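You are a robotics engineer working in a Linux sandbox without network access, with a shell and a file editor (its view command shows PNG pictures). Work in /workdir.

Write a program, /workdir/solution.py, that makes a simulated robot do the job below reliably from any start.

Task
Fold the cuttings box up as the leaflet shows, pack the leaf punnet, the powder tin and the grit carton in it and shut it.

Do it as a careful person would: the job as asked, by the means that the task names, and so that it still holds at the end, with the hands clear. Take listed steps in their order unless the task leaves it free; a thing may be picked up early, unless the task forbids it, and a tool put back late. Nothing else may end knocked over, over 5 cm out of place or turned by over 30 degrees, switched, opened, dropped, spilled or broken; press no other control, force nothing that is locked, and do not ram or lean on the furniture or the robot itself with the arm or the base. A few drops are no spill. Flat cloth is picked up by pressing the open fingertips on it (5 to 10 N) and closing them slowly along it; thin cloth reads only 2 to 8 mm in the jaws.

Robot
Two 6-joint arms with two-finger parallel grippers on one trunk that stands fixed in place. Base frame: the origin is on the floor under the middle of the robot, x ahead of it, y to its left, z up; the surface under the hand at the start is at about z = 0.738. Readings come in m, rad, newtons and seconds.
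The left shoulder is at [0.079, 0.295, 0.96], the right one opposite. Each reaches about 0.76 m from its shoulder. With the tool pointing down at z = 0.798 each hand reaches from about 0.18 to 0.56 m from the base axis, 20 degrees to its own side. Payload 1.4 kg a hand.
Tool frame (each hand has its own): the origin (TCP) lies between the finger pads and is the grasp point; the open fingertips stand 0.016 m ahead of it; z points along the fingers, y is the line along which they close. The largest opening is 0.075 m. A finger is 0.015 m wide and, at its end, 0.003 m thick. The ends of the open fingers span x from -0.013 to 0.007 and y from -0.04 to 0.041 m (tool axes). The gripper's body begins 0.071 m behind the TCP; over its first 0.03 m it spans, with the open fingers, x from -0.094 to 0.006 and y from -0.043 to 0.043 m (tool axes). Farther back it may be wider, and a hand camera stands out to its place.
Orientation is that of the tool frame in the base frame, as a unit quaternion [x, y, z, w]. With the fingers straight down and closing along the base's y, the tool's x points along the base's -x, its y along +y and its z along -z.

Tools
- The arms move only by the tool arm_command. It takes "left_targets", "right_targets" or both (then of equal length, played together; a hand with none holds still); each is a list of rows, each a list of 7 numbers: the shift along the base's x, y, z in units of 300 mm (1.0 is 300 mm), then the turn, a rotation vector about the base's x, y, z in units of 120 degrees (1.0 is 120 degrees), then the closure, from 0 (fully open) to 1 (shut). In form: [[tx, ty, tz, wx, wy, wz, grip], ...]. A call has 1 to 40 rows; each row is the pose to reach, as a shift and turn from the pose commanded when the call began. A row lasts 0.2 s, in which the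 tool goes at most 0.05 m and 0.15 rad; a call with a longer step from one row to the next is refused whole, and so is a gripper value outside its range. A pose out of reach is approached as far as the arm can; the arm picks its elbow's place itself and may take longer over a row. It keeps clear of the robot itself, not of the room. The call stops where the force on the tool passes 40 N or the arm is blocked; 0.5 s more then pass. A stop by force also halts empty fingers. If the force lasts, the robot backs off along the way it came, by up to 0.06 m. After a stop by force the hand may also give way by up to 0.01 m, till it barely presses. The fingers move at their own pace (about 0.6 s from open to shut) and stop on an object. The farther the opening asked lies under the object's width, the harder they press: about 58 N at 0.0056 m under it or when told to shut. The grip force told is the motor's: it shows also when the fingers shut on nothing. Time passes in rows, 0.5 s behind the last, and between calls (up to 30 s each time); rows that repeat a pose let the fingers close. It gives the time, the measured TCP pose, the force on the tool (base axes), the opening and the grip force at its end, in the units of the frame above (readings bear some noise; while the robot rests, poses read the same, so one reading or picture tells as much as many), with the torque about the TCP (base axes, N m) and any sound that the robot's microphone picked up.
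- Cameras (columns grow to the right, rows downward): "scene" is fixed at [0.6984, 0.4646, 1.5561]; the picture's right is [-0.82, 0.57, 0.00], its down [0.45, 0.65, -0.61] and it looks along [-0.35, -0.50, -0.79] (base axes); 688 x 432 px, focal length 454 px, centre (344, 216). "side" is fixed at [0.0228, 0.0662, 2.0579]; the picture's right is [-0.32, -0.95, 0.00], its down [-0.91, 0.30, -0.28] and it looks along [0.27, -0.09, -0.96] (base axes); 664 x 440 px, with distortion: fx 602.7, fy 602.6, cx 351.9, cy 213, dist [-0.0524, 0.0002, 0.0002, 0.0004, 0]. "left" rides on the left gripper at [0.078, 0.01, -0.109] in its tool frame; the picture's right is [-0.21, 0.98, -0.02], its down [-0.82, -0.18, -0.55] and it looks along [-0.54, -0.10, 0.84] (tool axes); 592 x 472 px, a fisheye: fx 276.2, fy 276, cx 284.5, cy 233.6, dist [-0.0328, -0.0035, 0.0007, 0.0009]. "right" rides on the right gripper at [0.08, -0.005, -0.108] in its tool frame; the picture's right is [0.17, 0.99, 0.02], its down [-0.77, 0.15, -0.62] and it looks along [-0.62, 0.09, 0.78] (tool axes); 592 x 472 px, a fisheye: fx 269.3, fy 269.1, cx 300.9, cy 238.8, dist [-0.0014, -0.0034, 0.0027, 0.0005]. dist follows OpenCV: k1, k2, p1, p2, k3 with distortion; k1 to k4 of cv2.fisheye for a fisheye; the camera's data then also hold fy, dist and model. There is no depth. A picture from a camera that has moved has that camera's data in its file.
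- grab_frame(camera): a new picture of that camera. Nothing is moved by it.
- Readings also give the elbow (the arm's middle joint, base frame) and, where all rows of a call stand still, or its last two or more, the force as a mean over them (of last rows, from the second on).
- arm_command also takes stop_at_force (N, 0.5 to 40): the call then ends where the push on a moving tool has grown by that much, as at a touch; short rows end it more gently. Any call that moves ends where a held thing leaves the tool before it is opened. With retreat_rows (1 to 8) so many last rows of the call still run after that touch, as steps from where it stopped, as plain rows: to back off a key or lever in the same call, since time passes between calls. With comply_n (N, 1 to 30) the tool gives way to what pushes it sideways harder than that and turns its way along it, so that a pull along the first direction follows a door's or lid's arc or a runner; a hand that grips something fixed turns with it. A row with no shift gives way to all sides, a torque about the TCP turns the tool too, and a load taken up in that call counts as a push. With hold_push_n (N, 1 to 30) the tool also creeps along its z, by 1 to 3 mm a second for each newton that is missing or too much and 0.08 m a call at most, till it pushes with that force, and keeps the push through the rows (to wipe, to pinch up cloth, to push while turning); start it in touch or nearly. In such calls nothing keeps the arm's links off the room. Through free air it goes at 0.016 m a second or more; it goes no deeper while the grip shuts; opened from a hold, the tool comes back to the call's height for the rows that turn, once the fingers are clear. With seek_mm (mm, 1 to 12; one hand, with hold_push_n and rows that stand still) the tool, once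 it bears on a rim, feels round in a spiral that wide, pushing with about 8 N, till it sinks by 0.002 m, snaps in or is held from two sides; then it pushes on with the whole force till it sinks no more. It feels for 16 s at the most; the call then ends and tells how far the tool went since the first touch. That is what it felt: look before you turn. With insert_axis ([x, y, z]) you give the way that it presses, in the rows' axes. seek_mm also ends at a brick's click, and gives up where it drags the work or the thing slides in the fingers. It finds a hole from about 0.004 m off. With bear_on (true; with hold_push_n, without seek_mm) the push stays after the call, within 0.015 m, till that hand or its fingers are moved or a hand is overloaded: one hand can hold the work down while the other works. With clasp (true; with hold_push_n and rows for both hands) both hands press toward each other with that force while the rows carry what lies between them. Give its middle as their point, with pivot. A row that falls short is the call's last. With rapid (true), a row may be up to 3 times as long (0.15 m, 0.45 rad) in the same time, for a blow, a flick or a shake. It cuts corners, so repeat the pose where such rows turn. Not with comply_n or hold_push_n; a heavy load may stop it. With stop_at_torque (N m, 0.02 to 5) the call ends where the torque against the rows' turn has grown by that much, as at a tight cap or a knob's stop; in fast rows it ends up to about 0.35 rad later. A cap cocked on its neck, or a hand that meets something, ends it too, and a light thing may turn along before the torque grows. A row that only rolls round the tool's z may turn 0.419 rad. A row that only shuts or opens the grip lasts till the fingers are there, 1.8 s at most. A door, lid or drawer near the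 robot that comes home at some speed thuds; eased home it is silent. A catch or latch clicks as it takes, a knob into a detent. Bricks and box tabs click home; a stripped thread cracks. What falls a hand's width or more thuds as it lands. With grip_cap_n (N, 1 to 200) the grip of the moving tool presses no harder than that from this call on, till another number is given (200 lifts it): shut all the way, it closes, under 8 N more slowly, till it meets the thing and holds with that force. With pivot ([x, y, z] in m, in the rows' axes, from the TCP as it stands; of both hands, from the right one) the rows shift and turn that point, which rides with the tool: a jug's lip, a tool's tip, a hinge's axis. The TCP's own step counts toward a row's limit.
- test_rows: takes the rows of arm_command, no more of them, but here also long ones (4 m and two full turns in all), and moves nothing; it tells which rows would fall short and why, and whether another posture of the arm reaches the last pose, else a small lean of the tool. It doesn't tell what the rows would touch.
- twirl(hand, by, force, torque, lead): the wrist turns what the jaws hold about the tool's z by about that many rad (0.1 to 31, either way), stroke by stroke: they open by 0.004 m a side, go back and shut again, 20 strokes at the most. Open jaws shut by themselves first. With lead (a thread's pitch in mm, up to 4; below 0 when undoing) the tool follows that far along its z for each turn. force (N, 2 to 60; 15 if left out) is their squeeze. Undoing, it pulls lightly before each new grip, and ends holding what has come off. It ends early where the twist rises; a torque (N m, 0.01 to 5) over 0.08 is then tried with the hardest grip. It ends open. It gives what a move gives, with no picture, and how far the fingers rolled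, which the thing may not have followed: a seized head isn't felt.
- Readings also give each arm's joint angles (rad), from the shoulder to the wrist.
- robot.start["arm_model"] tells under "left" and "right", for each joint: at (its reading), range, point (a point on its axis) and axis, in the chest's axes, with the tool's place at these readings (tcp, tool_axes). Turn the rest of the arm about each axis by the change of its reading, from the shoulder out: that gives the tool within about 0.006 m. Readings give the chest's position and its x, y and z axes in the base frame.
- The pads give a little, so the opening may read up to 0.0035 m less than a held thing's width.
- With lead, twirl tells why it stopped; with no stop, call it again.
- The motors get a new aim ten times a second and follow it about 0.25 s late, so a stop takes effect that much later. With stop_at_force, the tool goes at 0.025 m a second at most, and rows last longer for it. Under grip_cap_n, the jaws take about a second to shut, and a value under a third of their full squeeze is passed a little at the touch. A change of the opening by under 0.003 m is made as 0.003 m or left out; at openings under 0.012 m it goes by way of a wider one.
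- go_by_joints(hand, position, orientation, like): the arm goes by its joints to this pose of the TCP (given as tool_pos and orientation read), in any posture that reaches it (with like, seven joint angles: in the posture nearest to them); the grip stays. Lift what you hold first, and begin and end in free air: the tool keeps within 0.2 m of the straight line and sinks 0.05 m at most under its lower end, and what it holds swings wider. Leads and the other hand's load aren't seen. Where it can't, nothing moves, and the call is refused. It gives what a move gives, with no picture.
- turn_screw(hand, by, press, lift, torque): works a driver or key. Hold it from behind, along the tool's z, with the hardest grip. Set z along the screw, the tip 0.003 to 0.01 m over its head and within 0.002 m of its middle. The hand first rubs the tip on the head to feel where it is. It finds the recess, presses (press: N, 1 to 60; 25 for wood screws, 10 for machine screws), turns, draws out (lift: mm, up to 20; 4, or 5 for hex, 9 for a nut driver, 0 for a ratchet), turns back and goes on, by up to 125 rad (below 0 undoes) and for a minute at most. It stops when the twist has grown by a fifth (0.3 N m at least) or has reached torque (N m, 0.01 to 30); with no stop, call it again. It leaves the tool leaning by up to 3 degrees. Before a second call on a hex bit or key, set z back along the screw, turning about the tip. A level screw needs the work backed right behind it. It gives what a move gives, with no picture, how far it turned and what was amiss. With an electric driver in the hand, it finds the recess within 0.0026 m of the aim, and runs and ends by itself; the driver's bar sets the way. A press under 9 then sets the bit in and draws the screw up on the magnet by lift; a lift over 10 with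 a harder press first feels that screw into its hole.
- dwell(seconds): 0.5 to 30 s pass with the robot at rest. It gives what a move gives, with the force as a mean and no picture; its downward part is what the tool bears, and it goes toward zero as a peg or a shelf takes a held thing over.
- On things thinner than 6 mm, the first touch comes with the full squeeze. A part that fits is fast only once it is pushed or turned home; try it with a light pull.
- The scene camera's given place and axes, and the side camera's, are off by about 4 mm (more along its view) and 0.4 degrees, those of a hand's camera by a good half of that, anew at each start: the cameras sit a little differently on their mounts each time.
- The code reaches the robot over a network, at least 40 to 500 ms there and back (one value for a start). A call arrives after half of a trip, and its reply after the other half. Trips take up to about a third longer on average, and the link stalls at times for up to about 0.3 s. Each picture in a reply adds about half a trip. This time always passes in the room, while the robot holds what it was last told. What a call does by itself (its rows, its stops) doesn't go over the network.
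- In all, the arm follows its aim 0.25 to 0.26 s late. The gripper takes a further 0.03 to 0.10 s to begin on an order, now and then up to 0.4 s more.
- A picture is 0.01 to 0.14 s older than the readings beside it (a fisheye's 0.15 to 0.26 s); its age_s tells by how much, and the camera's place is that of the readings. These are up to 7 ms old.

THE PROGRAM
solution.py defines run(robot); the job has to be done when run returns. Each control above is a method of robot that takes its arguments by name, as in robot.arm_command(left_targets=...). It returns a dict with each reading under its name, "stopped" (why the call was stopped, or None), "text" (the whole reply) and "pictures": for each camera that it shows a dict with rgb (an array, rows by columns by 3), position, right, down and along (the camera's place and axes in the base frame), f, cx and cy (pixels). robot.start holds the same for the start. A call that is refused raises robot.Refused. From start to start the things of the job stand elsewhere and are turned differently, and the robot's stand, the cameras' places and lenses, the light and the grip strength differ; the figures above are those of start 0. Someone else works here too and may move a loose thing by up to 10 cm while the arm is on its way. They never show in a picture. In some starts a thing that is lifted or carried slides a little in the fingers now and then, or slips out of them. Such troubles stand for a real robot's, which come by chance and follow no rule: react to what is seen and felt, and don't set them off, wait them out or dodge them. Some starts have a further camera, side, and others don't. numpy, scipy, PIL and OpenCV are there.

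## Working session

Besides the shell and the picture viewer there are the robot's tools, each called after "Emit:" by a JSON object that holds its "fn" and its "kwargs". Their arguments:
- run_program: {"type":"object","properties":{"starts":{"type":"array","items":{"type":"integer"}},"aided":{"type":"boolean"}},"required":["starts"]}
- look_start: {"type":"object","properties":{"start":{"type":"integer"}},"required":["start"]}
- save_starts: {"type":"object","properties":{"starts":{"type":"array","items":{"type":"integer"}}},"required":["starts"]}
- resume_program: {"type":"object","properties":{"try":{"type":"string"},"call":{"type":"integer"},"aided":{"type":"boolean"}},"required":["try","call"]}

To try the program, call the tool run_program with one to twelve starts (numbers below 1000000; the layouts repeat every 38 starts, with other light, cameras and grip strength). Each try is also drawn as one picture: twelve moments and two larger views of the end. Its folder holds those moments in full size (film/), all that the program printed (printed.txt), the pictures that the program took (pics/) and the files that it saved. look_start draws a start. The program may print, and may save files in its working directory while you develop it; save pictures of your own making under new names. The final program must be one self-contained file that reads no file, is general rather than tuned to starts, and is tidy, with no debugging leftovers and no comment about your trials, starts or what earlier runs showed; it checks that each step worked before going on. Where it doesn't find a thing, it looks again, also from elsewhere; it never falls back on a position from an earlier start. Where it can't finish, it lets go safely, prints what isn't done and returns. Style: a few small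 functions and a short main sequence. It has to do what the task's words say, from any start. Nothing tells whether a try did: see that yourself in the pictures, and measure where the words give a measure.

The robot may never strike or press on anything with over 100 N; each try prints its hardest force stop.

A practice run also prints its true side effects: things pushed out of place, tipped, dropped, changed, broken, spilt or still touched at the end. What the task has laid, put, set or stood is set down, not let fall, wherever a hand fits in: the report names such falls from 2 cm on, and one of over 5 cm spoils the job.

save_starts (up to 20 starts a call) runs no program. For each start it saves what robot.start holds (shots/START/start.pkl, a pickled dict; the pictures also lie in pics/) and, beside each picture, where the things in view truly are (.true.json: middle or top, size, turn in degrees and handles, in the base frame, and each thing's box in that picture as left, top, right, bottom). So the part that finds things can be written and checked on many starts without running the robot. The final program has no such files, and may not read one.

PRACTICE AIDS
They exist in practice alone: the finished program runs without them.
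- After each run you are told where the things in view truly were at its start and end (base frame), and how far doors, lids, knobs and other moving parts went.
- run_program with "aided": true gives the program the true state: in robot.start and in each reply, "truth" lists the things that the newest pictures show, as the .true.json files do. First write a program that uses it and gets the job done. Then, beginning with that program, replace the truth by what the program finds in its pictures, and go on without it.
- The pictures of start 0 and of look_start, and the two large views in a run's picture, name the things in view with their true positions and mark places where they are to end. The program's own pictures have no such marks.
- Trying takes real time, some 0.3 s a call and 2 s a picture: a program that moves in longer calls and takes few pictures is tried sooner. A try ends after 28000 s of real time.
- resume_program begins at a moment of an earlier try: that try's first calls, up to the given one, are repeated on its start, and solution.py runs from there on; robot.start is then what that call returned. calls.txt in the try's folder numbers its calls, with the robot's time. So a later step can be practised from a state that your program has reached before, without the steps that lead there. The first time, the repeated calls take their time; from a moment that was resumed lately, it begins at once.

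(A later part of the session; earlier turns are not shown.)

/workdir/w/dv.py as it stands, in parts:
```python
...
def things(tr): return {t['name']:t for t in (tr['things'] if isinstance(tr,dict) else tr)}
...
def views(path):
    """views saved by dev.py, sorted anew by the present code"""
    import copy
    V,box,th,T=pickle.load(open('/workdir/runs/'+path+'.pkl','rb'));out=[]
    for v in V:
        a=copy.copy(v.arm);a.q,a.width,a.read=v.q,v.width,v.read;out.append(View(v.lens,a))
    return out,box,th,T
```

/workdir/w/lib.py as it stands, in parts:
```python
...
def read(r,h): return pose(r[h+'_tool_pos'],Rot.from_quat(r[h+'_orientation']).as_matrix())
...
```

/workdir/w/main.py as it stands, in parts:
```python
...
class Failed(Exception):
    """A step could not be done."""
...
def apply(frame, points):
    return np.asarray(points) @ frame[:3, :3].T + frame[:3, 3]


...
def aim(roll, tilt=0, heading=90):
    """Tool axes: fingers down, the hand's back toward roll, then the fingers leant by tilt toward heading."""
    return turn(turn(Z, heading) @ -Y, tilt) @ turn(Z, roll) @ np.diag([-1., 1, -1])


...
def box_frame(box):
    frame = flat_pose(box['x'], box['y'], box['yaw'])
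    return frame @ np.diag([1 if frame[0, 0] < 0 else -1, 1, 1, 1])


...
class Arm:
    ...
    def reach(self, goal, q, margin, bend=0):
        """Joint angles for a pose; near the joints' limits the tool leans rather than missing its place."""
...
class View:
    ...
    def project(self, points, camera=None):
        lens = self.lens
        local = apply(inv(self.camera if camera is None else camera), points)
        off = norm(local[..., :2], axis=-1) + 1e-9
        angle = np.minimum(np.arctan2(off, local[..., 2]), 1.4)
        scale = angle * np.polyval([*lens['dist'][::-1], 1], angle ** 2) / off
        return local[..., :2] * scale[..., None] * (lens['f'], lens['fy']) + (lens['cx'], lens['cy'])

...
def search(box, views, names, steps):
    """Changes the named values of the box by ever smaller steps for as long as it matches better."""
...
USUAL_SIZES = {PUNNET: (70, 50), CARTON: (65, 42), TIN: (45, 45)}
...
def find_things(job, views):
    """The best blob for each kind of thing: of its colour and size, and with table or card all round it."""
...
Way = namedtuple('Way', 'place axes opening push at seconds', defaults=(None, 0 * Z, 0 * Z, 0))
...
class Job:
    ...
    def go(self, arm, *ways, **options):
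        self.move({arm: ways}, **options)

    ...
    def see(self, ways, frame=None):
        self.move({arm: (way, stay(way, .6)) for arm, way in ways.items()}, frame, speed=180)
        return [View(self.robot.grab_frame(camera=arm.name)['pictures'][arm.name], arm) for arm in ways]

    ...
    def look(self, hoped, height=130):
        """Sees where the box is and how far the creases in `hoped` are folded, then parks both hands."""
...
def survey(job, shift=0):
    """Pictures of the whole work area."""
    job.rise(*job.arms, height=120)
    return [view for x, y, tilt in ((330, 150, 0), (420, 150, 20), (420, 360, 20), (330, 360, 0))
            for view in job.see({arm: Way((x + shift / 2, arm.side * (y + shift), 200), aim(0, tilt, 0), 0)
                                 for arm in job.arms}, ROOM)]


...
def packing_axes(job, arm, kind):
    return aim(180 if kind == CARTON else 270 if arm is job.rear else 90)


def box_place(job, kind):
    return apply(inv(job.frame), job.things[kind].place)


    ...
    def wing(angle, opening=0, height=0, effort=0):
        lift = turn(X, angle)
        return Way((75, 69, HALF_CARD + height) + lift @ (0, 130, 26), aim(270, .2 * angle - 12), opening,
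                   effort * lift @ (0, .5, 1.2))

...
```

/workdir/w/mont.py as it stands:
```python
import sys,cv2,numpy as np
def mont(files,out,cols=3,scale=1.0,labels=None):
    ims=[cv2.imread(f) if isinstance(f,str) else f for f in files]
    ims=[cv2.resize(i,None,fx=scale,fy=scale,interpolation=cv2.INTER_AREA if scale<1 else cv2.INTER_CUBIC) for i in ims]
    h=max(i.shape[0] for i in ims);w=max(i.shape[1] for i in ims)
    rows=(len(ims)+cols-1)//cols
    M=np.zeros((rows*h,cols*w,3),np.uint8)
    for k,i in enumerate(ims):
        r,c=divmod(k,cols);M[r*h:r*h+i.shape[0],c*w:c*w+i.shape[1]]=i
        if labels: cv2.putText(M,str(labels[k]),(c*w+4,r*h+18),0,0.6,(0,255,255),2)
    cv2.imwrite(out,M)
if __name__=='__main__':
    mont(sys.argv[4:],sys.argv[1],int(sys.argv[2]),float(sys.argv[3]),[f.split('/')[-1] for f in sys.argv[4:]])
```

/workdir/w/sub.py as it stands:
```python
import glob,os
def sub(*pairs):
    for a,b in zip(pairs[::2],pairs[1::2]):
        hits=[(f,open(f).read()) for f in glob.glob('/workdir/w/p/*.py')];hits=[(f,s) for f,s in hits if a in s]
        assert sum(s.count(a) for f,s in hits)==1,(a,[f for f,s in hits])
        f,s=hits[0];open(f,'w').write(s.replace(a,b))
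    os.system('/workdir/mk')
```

```bash
cd /workdir; grep "THINGS" runs/093_start530/log.txt | tail -1; W=170 ./lq 093_start530 376 422; sed -n '/def short/,/^def [a-z]*(/p' w/dv.py | head -8; grep -n "def " w/dv.py
```

```text
THINGS 370 punnet [414. -38.] 74x55 err[1. 1.] -1deg; carton [341. -27.] 58x49 err[9. 1.] -6deg; er tin [338. -68.] 56x40 err[-7. -1.] 28deg;
LOOK 376 err: flap=78(74) side+=95(91) wing+=92(95)
STEP 376 back wall up and lid shut
377 start_back_wall F[-38 -66 32] w30.0
378 start_back_wall F[-38 -66 32] off[-1 -1 -5] w8 | x=378 y=-65 yaw=4 inner=93
379 start_back_wall K[75 199 28] off[4 3 -3] w26.0
380 start_back_wall K[75 199 28] off[2 1 -1] w2 | wing+=90
381 start_back_wall K[75 103 130] off[10 22 -3] w2 | x=373 y=-63 yaw=7 front=90 top=90 inner=90 back=10 lid=40 ear++=70 tilt=11
382 start_back_wall K[75 103 130] off[10 22 -3] w2.6
383 start_back_wall K[75 157 141] w19 | x=377 y=-61 yaw=4 front=90 ear++=71 tilt=0
384 start_back_wall K[90 300 160] off[-1 4 2] w19 | back=-0
385 start_back_wall F[-38 -66 70] off[2 2 0] w24 | top=88
386 raise_back_wall F[0 -85 40] off[1 0 -2] w0.0
387 raise_back_wall K[0 218 35] off[-2 4 0] w0 | x=378 y=-85 front=90 lid=17 tilt=2
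388 raise_back_wall K[0 156 35] off[-1 2 1] w55 F[0 -72 40] off[-1 -5 -5] w0 | x=377 y=-73 yaw=5 back=10 lid=49 tilt=0
389 raise_back_wall K[0 104 56] off[-3 5 2] w55 F[0 -72 40] off[-1 -5 -4] w0 | x=378 y=-74 yaw=4 lid=92 wing+=89
390 raise_back_wall K[0 66 67] off[-9 19 4] w55 F[0 -72 40] off[-5 -20 -10] w0 | x=383 y=-87 yaw=3 back=12 ear++=72 wing+=88 tilt=6
391 raise_back_wall K[0 53 56] off[-6 34 -8] w55 F[0 -72 40] off[-8 -30 -12] w0 | x=386 y=-101 wing+=86 tilt=0
392 tuck_lid K[0 52 57] off[-6 37 -7] w55 | back=13 ear++=74
393 tuck_lid F[0 -18 144] w40 | x=377 y=-167 back=5 lid=68 wing+=85
394 tuck_lid K[0 58 62] off[2 3 -6] w56 F[0 -33 131] off[1 -3 -2] w40 | y=-174 back=4 lid=64
395 tuck_lid K[0 58 62] off[3 2 -5] w56 F[0 -33 113] off[0 2 -4] w40.0
396 tuck_lid K[0 58 62] off[3 0 -3] w56 F[0 -32 95] off[0 10 -3] w40 | lid=65
397 tuck_lid K[0 58 62] off[3 0 -3] w56 F[0 -37 86] off[2 7 -10] w40.0
398 tuck_lid K[0 58 62] off[3 0 -3] w56 F[0 -42 75] off[1 5 -10] w40.0
399 tuck_lid K[0 58 62] off[3 0 -3] w56 F[0 -50 69] off[1 -3 -10] w52.0
400 tuck_lid K[0 58 62] off[2 0 -3] w55 F[0 -45 74] off[1 -1 -8] w39.8
401 tuck_lid K[0 58 62] off[3 -2 0] w56 F[0 -47 56] off[5 -7 -19] w40 | x=379 y=-177 yaw=4 wing-=93
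402 tuck_lid K[0 58 62] off[3 -2 0] w56 F[0 -47 56] off[5 -7 -19] w40.0
403 tuck_lid K[0 120 110] off[-1 -1 2] w62 | back=-0 lid=48
404 tuck_lid K[0 120 110] w62.0
405 tuck_lid K[0 310 130] off[-1 0 2] w62 | front=89
406 tuck_lid F[0 -50 95] off[-2 -1 0] w46.0
LOOK 412 err: inner=93(91) flap=75(74) side+=95(89) wing+=92(85) wing-=95(93)
413 raise_back_wall F[0 -85 40] off[2 0 0] w0.0
414 raise_back_wall K[0 218 35] off[0 -2 0] w0.0
415 raise_back_wall K[0 156 35] off[-1 -3 3] w55 F[0 -72 40] off[2 1 -1] w0 | back=3 lid=68
416 raise_back_wall K[0 104 56] off[-2 3 3] w55 F[0 -72 40] off[2 -4 -5] w0 | x=380 y=-184 front=90 back=10 lid=93
417 raise_back_wall K[0 66 67] off[-3 23 -9] w55 F[0 -72 40] off[-5 -20 -13] w0 | x=382 y=-201 yaw=5 back=12 lid=92
418 raise_back_wall K[0 53 56] off[-4 31 -8] w55 F[0 -72 40] off[-6 -32 -15] w0 | x=384 y=-213 yaw=4 back=14
419 tuck_lid K[0 52 57] off[-3 35 -9] w55.2
420 tuck_lid F[0 -18 144] off[1 0 4] w40 | x=377 y=-275 back=5 lid=69
421 tuck_lid K[0 58 62] off[2 2 -7] w55 F[0 -33 131] off[1 -2 -2] w40 | x=378 y=-285 yaw=2 back=3 lid=64
422 tuck_lid K[0 58 62] off[3 1 -6] w55 F[0 -33 113] off[3 2 -4] w40.0
def short(k): return k if isinstance(k,str) else k[0]+''.join('+-'[v<0] for v in k[1:])
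def show(b,ref=None,tol=.5): return ' '.join(f'{short(k)}={v:.0f}'+(f'({ref[k]:.0f})' if ref else '') for k,v in b.items() if abs(v-(ref[k] if ref else 0))>tol)
8:def draw(v,box=None):
14:def things(tr): return {t['name']:t for t in (tr['things'] if isinstance(tr,dict) else tr)}
15:def true_box(T):
19:def short(k): return k if isinstance(k,str) else k[0]+''.join('+-'[v<0] for v in k[1:])
20:def show(b,ref=None,tol=.5): return ' '.join(f'{short(k)}={v:.0f}'+(f'({ref[k]:.0f})' if ref else '') for k,v in b.items() if abs(v-(ref[k] if ref else 0))>tol)
21:def views(path):
```

```bash
cd /workdir; python3 - <<'E'
import re,glob
for d in sorted(glob.glob('runs/093_*'))+sorted(glob.glob('runs/088_*')):
    L=open(d+'/log.txt').read().split('\n');on=False;out=[]
    for l in L:
        if l.startswith('STEP') and 'packing' in l: on=True
        if on and 'raise_back_wall' in l: break
        if on and l[:1].isdigit():
            e=re.findall(r'ear.\+=\d+|tilt=\d+|back=\d+',l)
            if e:
                m=re.search(r'([FK])[lr] at(\[[^\]]*\])',l);out.append(f"{l.split()[0]} {l.split()[2].split(':')[0][:9]} {m.group(1)+m.group(2) if 'start_b' not in l else ''} {' '.join(e)};")
    print(d[5:],*out[:9])
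E
```

```text
093_start520 264 set_down F[-37 24 5] ear-+=72; 276 set_right F[-38 29 20] ear-+=70; 357 start_bac  back=12 tilt=10; 359 start_bac  ear-+=74 tilt=1; 361 start_bac  tilt=0;
093_start521 372 start_bac  ear++=87 ear-+=87 tilt=3; 374 start_bac  ear-+=84 tilt=0; 375 start_bac  back=20 ear++=84;
093_start522 266 set_down F[-38 24 8] ear-+=78; 267 set_down F[-38 24 58] ear-+=76; 278 set_right F[-39 29 20] ear-+=74; 345 start_bac  back=16 tilt=10; 346 start_bac  back=18 tilt=9; 347 start_bac  ear-+=79 tilt=0; 348 start_bac  back=2;
093_start523 333 start_bac  ear++=87 ear-+=87 tilt=3; 335 start_bac  ear-+=84 tilt=0; 336 start_bac  back=21 ear++=84;
093_start524 357 start_bac  ear++=87 ear-+=87 tilt=3; 359 start_bac  ear-+=84 tilt=0; 360 start_bac  back=19 ear++=84;
093_start525 341 start_bac  ear++=87 ear-+=87 tilt=3; 343 start_bac  ear-+=84 tilt=0; 344 start_bac  back=21 ear++=84;
093_start526 277 set_right F[-32 24 10] ear-+=80; 278 set_right F[-32 24 20] ear-+=78; 331 start_bac  ear++=86 ear-+=85 tilt=5; 333 start_bac  tilt=0; 334 start_bac  back=11 ear++=84;
093_start527 332 start_bac  ear++=87 ear-+=87 tilt=3; 334 start_bac  ear-+=84 tilt=0; 335 start_bac  back=20 ear++=84;
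093_start528 370 start_bac  ear++=87 ear-+=87 tilt=3; 372 start_bac  ear-+=84 tilt=0; 373 start_bac  back=20 ear++=84;
093_start529 281 set_down F[-31 24 8] ear-+=80; 282 set_down F[-31 24 58] ear-+=77; 293 set_right F[-31 26 20] ear-+=75; 390 start_bac  back=18 tilt=9; 391 start_bac  back=21; 392 start_bac  ear-+=80 tilt=0; 393 start_bac  back=4;
093_start530 318 set_down F[42 18 30] back=2 ear++=79 tilt=2; 319 set_down F[42 18 8] ear++=68 tilt=0; 381 start_bac  back=10 ear++=70 tilt=11; 383 start_bac  ear++=71 tilt=0;
093_start531 251 set_down F[-36 24 8] ear-+=75; 252 set_down F[-36 24 58] ear-+=74; 263 set_right F[-38 29 20] ear-+=73; 330 start_bac  back=14 tilt=9; 331 start_bac  back=15; 332 start_bac  ear-+=77 tilt=0;
088_start209 327 start_bac  ear++=87 ear-+=87 tilt=3; 329 start_bac  ear-+=84 tilt=0; 330 start_bac  back=19 ear++=84;
088_start404 318 start_bac  ear++=87 ear-+=87 tilt=3; 320 start_bac  ear-+=84 tilt=0; 321 start_bac  back=20 ear++=84;
088_start510 318 start_bac  ear++=87 ear-+=87 tilt=3; 320 start_bac  ear-+=84 tilt=0; 321 start_bac  back=20 ear++=84;
088_start511 350 start_bac  ear++=87 ear-+=87 tilt=4; 352 start_bac  ear-+=84 tilt=0; 353 start_bac  back=20 ear++=84;
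088_start512 304 start_bac  ear++=87 ear-+=87 tilt=3; 306 start_bac  ear-+=84 tilt=0; 307 start_bac  back=20 ear++=84;
088_start513 353 start_bac  ear++=87 ear-+=87 tilt=3; 355 start_bac  ear-+=84 tilt=0; 356 start_bac  back=20 ear++=84;
088_start514 304 start_bac  ear++=87 ear-+=87 tilt=3; 306 start_bac  ear-+=84 tilt=0; 307 start_bac  back=20 ear++=84;
088_start515 316 start_bac  ear++=87 ear-+=87 tilt=3; 318 start_bac  ear-+=84 tilt=0; 319 start_bac  back=20 ear++=84;
088_start516 313 start_bac  ear++=87 ear-+=87 tilt=3; 315 start_bac  ear-+=84 tilt=0; 316 start_bac  back=21 ear++=84;
088_start517 303 start_bac  ear++=87 ear-+=87 tilt=3; 305 start_bac  ear-+=84 tilt=0; 306 start_bac  back=20 ear++=84;
088_start518 304 start_bac  ear++=87 ear-+=87 tilt=3; 306 start_bac  ear-+=84 tilt=0; 307 start_bac  back=19 ear++=84;
088_start519 316 start_bac  ear++=87 ear-+=87 tilt=3; 318 start_bac  ear-+=84 tilt=1; 319 start_bac  back=20 ear++=84; 320 start_bac  tilt=0;
```

```bash
cd /workdir; for s in "523 338 366" "527 337 392" "528 375 402"; do set -- $s; echo == $1; grep THINGS runs/093_start$1/log.txt | tail -1; W=330 ./lg 093_start$1 $2 $3 | grep -v "look:\|see_box" | sed -E 's/ (ear..|side.)=(8[3-9]|9[0-2])(\([0-9]+\))?//g; s/([a-z_]+):[0-9]+ //; s/ w[0-9.]+//g; s/ +punnet=\[[^]]*\]//; s/ +der tin=\[[^]]*\]//' | grep "|\|LOOK" | cut -c1-165; done
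```

```text
== 523
THINGS 322 punnet [414.  36.] 66x50 err[-0. -0.] -1deg; carton [349.  22.] 50x48 err[10.  2.] -89deg; er tin [345.  68.] 52x46 err[-3.  1.] -82deg;
340 F[0 -72 40] off[0 -2 -3] K[0 156 35] | x=378 y=44 yaw=-178 back=38 lid=4  carton=[338  25  14]
341 F[0 -72 40] off[2 0 -2] K[0 104 56] | y=43 yaw=-179 back=74
342 F[0 -72 40] off[2 0 -1] K[0 66 67] off[-2 2 -3] | back=90 lid=20
343 F[0 -72 40] off[1 0 -2] K[0 53 56] off[-2 2 -2] | lid=51
344 K[0 52 57] off[-1 3 -4] | lid=56
345 F[0 -18 144] | y=44
346 F[0 -33 131] off[0 -2 0] K[0 58 62] off[2 2 -5] | x=377 y=49 yaw=-178 lid=50  carton=[337  29  14]
347 F[0 -33 113] off[1 0 -2] K[0 58 62] off[2 1 -5] | back=84 lid=63 flap=91
348 F[0 -32 95] off[0 5 -1] K[0 58 62] off[4 -1 -3] | x=378 y=44 yaw=-179 lid=66 flap=107  carton=[337  25  14]
349 F[0 -37 86] off[0 5 -4] K[0 58 62] off[4 -1 -3] | y=43 back=85 lid=72 flap=105
350 F[0 -42 75] off[-1 4 -5] K[0 58 62] off[3 -1 -3] | back=86 lid=80 flap=95
351 F[0 -50 69] off[-1 8 -1] K[0 58 62] off[3 -1 -3] | flap=94
352 F[0 -45 74] off[0 -1 3] K[0 58 62] off[3 -1 -3] | x=377 y=55 yaw=-178  carton=[337  35  14]
355 K[0 120 110] off[-2 2 0] | wing+=94
356 K[0 120 110] off[-2 1 1] |   carton=[339  35  12]
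357 K[0 310 130] | wing+=95
358 F[0 -50 95] off[0 3 0] | lid=68 flap=75
LOOK 364 1cpu err: back=48(87) flap=73(74) side+=94(89) wing-=97(95)
365 F[0 -85 40] off[2 0 -1] | back=50
== 527
THINGS 321 punnet [412. -35.] 68x50 err[0. 1.] -1deg; carton [345. -18.] 48x42 err[10.  3.] -3deg; er tin [345. -64.] 52x50 err[-3. -0.] -44deg;
339 K[0 156 35] off[0 -1 4] F[0 -72 40] off[1 -2 -4] | y=-43 back=39 lid=4  carton=[335 -27  14]
340 K[0 104 56] off[1 -2 -1] F[0 -72 40] off[1 -1 -4] | y=-42 back=74
341 K[0 66 67] off[-2 2 -4] F[0 -72 40] off[2 0 -3] | front=90 back=90 lid=19
342 K[0 53 56] off[-1 2 -2] F[0 -72 40] off[1 -1 -2] | lid=50
343 K[0 52 57] off[-1 2 -4] | lid=57
345 K[0 58 62] off[2 1 -6] F[0 -33 131] off[0 -2 0] | y=-47 yaw=-0 back=89 lid=50  carton=[335 -31  14]
346 K[0 58 62] off[3 0 -5] F[0 -33 113] off[1 0 -2] | front=89 back=84 lid=61 flap=92
347 K[0 58 62] off[4 -2 -3] F[0 -32 95] off[0 6 -1] | y=-44 yaw=1 lid=65 flap=110  carton=[336 -28  14]
348 K[0 58 62] off[4 -2 -3] F[0 -37 86] off[0 6 -4] | back=85 lid=71 flap=111
349 K[0 58 62] off[4 -2 -3] F[0 -42 75] off[0 4 -6] | back=86 lid=80 flap=104
350 K[0 58 62] off[3 -2 -3] F[0 -50 69] off[-1 8 -2] | flap=94
351 K[0 58 62] off[3 -2 -3] F[0 -45 74] off[1 -3 3] | y=-56 yaw=-0  carton=[336 -40  14]
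352 K[0 58 62] off[2 -4 1] F[0 -47 56] off[0 -3 20] | top=87
354 K[0 120 110] | wing+=91
357 F[0 -50 95] off[-1 2 2] | lid=68 flap=75
LOOK 363 1cpu err: back=48(87) side+=95(89) wing+=96(92)
364 F[0 -85 40] | back=49
366 K[0 156 35] off[1 -3 2] F[0 -72 40] off[2 2 0] | yaw=1
367 K[0 104 56] off[0 -4 3] F[0 -72 40] off[2 3 1] | y=-54 back=59 lid=48
368 K[0 66 67] off[-1 -2 -4] F[0 -72 40] off[2 4 1] | back=79 lid=53  carton=[336 -38  14]
369 K[0 53 56] off[1 2 -9] F[0 -72 40] off[1 3 1] | back=89 lid=67
370 K[0 52 57] off[1 2 -8] | back=90
372 K[0 58 62] off[2 2 -5] F[0 -33 131] off[1 -2 -1] | y=-62 yaw=-0 back=79 lid=58  carton=[336 -44  14]
373 K[0 58 62] off[3 0 -4] F[0 -33 113] off[0 7 3] | flap=92 wing-=95
374 K[0 58 62] off[4 -2 -3] F[0 -32 95] off[-1 15 8] | back=81 lid=60 flap=117
375 K[0 58 62] off[4 -2 -3] F[0 -37 86] off[-2 18 10] | back=82 lid=61 flap=123 wing-=92
376 K[0 58 62] off[4 -2 -3] F[0 -42 75] off[-1 8 -5] | y=-61 back=87 lid=78 flap=119
377 K[0 58 62] off[4 -2 -3] F[0 -50 69] off[-2 10 -2] | lid=80 flap=94
378 K[0 58 62] off[4 -2 -3] F[0 -45 74] off[0 -3 4] | x=378 y=-72 yaw=-1  carton=[335 -55  14]
381 K[0 120 110] | wing+=94
383 K[0 310 130] off[3 0 -1] | wing+=95
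384 F[0 -50 95] off[0 2 1] | lid=68 flap=75 wing+=94  carton=[338 -55  14]
LOOK 390 1cpu err: back=50(87) flap=76(74) side+=95(90) wing-=97(92)
391 F[0 -85 40] | back=50
== 528
THINGS 359 punnet [447.  26.] 74x56 err[ 0. -1.] -0deg; carton [380.   9.] 62x40 err[ 2. -3.] -1deg; er tin [378.  67.] 48x44 err[-1. -1.] 64deg;
377 F[0 -72 40] off[1 1 2] K[0 156 35] | y=32 yaw=180 back=39 lid=4  carton=[378  12  14]
378 F[0 -72 40] off[1 2 1] K[0 104 56] off[2 0 -1] | back=76
379 F[0 -72 40] off[2 2 -1] K[0 66 67] off[-2 0 -2] | y=33 back=90 lid=25
380 F[0 -72 40] off[2 1 -1] K[0 53 56] off[-2 1 -2] | lid=55
381 K[0 52 57] off[-2 2 -5] | lid=60
383 F[0 -33 131] off[0 -2 -1] K[0 58 62] off[2 1 -5] | x=412 y=37 yaw=-180 back=88 lid=49  carton=[377  16  14]
384 F[0 -33 113] K[0 58 62] off[2 0 -4] | back=84 lid=59 flap=90
385 F[0 -32 95] off[1 6 -1] K[0 58 62] off[4 -2 -5] | lid=66 flap=108
386 F[0 -37 86] off[0 5 -6] K[0 58 62] off[4 -2 -5] | y=36 back=85 lid=73
387 F[0 -42 75] off[1 4 -8] K[0 58 62] off[4 -2 -5] | yaw=180 back=87 lid=82 flap=98
388 F[0 -50 69] off[1 3 -9] K[0 58 62] off[3 -2 -3] | x=413 y=38 yaw=-180 back=88 lid=85 flap=93
389 F[0 -45 74] off[2 -3 -5] K[0 58 62] off[3 -2 -3] | y=39 back=87 lid=87 flap=91
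395 F[0 -50 95] | y=38
LOOK 401 1cpu err: flap=88(91) wing+=93(90)
```

```bash
cd /workdir/w; cat > t17.py <<'E'
import sys;from dv import *
rows=[]
for p in sys.argv[1:]:
    vs,box,th,T=views('/workdir/runs/'+p+'.pkl')[:4];v=vs[0]
    c=v.project(apply(box_frame(box),(10,0,20))).astype(int);x0,y0=max(c[0]-150,0),max(c[1]-110,0)
    pal=np.uint8([(0,0,0),(0,120,60),(170,130,80),(220,220,220),(255,230,0),(255,0,0)])
    rows.append(np.vstack([v.lens['rgb'][y0:y0+220,x0:x0+300],pal[v.kinds][y0:y0+220,x0:x0+300]]))
cv2.imwrite('/tmp/a.png',cv2.resize(np.hstack(rows),None,fx=1.5,fy=1.5)[...,::-1])
E
sed -n 21,30p dv.py; python t17.py 093_start523/v/322 093_start527/v/321 093_start530/v/370
```

```text
def views(path):
    """views saved by dev.py, sorted anew by the present code"""
    import copy
    V,box,th,T=pickle.load(open('/workdir/runs/'+path+'.pkl','rb'));out=[]
    for v in V:
        a=copy.copy(v.arm);a.q,a.width,a.read=v.q,v.width,v.read;out.append(View(v.lens,a))
    return out,box,th,TTraceback (most recent call last):
  File "/workdir/w/t17.py", line 4, in <module>
    vs,box,th,T=views('/workdir/runs/'+p+'.pkl')[:4];v=vs[0]
                ~~~~~^^^^^^^^^^^^^^^^^^^^^^^^^^^
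  File "/workdir/w/dv.py", line 24, in views
    V,box,th,T=pickle.load(open('/workdir/runs/'+path+'.pkl','rb'));out=[]
                           ~~~~^^^^^^^^^^^^^^^^^^^^^^^^^^^^^^^^^^^
FileNotFoundError: [Errno 2] No such file or directory: '/workdir/runs//workdir/runs/093_start523/v/322.pkl.pkl'
```

View /tmp/a.png

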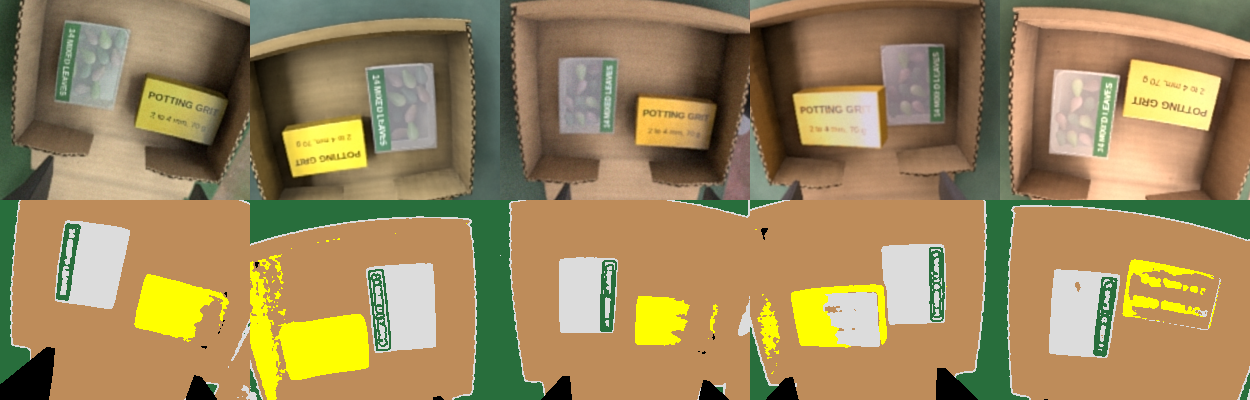

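```bash
cd /workdir/w; sed -i "s#views('/workdir/runs/'+p+'.pkl')#views(p)#" t17.py; python t17.py 093_start523/v/322 093_start527/v/321 093_start530/v/370; cd ..; python3 - <<'E'
import re,glob
# carton as seen in the box: length, error
for d in sorted(glob.glob('runs/08[78]_*')+glob.glob('runs/093_*')):
    L=open(d+'/log.txt').read().split('\n');out=[]
    for a,b in zip(L,L[1:]):
        if 'pack_one' in a and b.startswith('THINGS'):
            m=re.search(r'carton \[[^\]]*\] (\d+x\d+) err\[ *(-?\d+)',b)
            if m: out.append(m.group(1)+':'+m.group(2))
    print(d[-3:],*out[:2],end=' | ')
E
```

```text
500 68x46:0 68x44:0 | 501 62x40:0 62x40:0 | 502 62x42:2 62x40:2 | 503 70x46:0 70x45:0 | 504 68x44:1 68x44:1 | 505 70x48:-1 70x46:-1 | 506 66x42:-0 64x40:-1 | 507 70x48:1 70x46:1 | 508 60x42:2 64x42:-0 | 509 68x46:0 68x46:0 | 510 66x44:0 66x46:0 | 511 | 209 64x42:-0 62x38:1 | 404 66x46:-1 66x40:-1 | 510 66x44:1 66x46:1 | 511 66x44:1 66x40:-1 | 512 66x44:-1 66x44:-1 | 513 64x44:-0 65x43:1 | 514 66x44:-0 68x50:1 | 515 68x44:0 68x44:0 | 516 64x44:0 65x43:1 | 517 63x39:-0 62x38:-0 | 518 66x44:-1 66x40:-1 | 519 62x42:1 62x42:0 | 520 66x44:0 68x44:0 | 521 66x42:-1 58x40:2 | 522 72x48:-1 72x48:0 | 523 50x48:9 48x46:10 | 524 68x44:-1 68x44:-0 | 525 68x46:-0 68x46:-0 | 526 64x48:4 62x44:5 | 527 46x44:10 48x42:11 | 528 60x42:3 62x44:2 | 529 68x44:3 66x46:5 | 530 58x48:7 58x48:7 | 531 56x42:2 58x42:1 | 
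```

View /tmp/a.png

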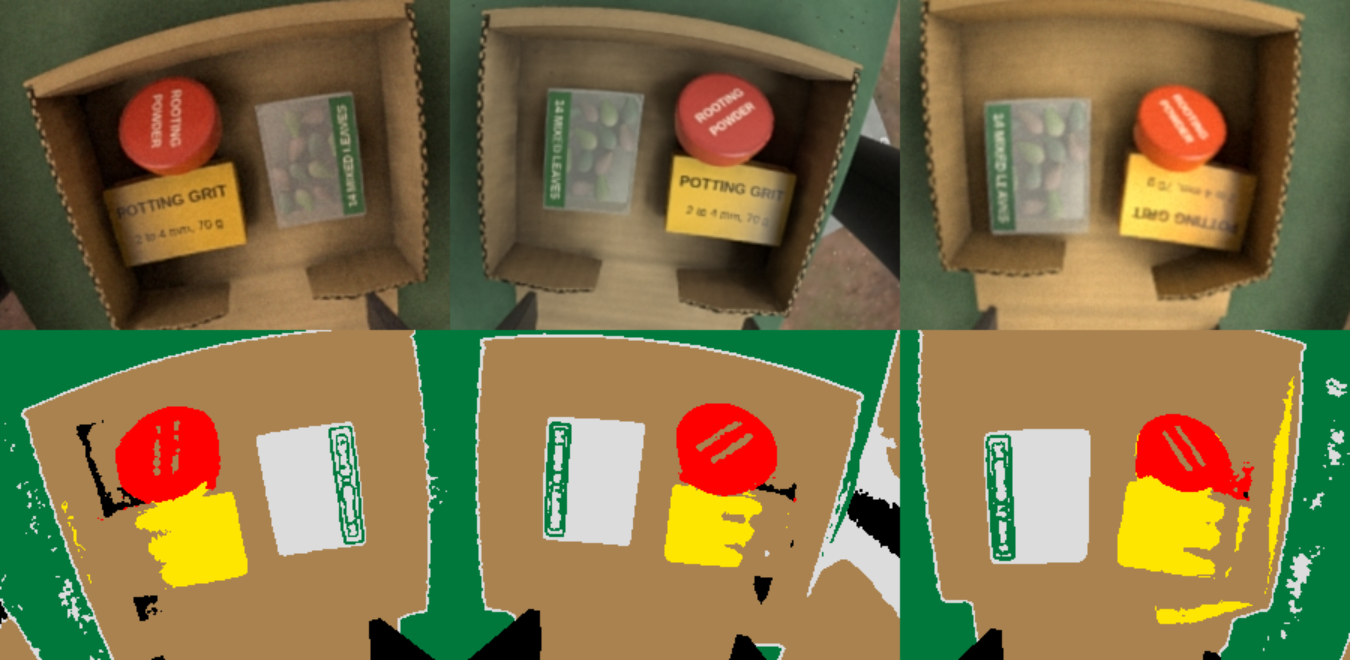

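```bash
cd /workdir/w; python - <<'E'
from sub import sub
sub('''    arm = job.fore if slot[1] < 10 else job.rear
    place, axes = box_place(job, kind), packing_axes(job, arm, kind)
''','''    place = box_place(job, kind)
    arm = job.fore if place[1] + slot[1] < 14 else job.rear
    axes = packing_axes(job, arm, kind)
''',
'''def pack_one(job, kind, slot):
''','''def find_packed(job, kind):
    """Looks into the box from two sides, since glare may hide one end of a thing; failing that, all round."""
    looks = [find_things(job, job.see({job.fore: Way((x, 40, 110), aim(90), 75)})) for x in (-15, 40)]
    seen = sorted((look[kind] for look in looks if kind in look), key=lambda t: abs(t.length - USUAL_SIZES[kind][0]))
    return seen[0] if seen else find_things(job, survey(job)).get(kind, job.things[kind])


def pack_one(job, kind, slot):
''',
'''        before = job.things[kind]
        thing = job.things[kind] = (find_things(job, job.see({job.fore: Way((0, 40, 110), aim(90), 75)})).get(kind)
                                    or find_things(job, survey(job)).get(kind, before))
        place, unsure = box_place(job, kind), abs(thing.length - before.length) / 2  # Glare may hide one end of it.
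''','''        thing = job.things[kind] = find_packed(job, kind)
        place, unsure = box_place(job, kind), abs(thing.length - USUAL_SIZES[kind][0]) / 2
''',
'miss < 8 + unsure','miss < 4 + max(3, unsure)',
'''    """One hand holds the front wall while the other lifts the lid by a wing, so that it stays off the table."""
''','''    """With the front wall held, nudges the back ears in and lifts the lid by a wing so that it stays off the table."""
''',
'''    job.go(job.rear, wing(0, 26, 50), wing(0, 26))
''','''    high, behind, inward = (Way((0, y, z), aim(270, -36), 70) for y, z in ((125, 80), (100, 36), (70, 36)))
    job.go(job.rear, high, behind)
    job.go(job.rear, inward, behind, high, speed=40)
    job.go(job.rear, wing(0, 26, 50), wing(0, 26))
''',
'''            if done():
                return
        raise Failed(what)
''','''            if done():
                return
            if abs(self.box['y']) > 160:  # It has slid out of one hand's reach.
                break
        raise Failed(what)
''')
E
awk 'length>120' main.py; cd ..
```

```text
(no output)
```

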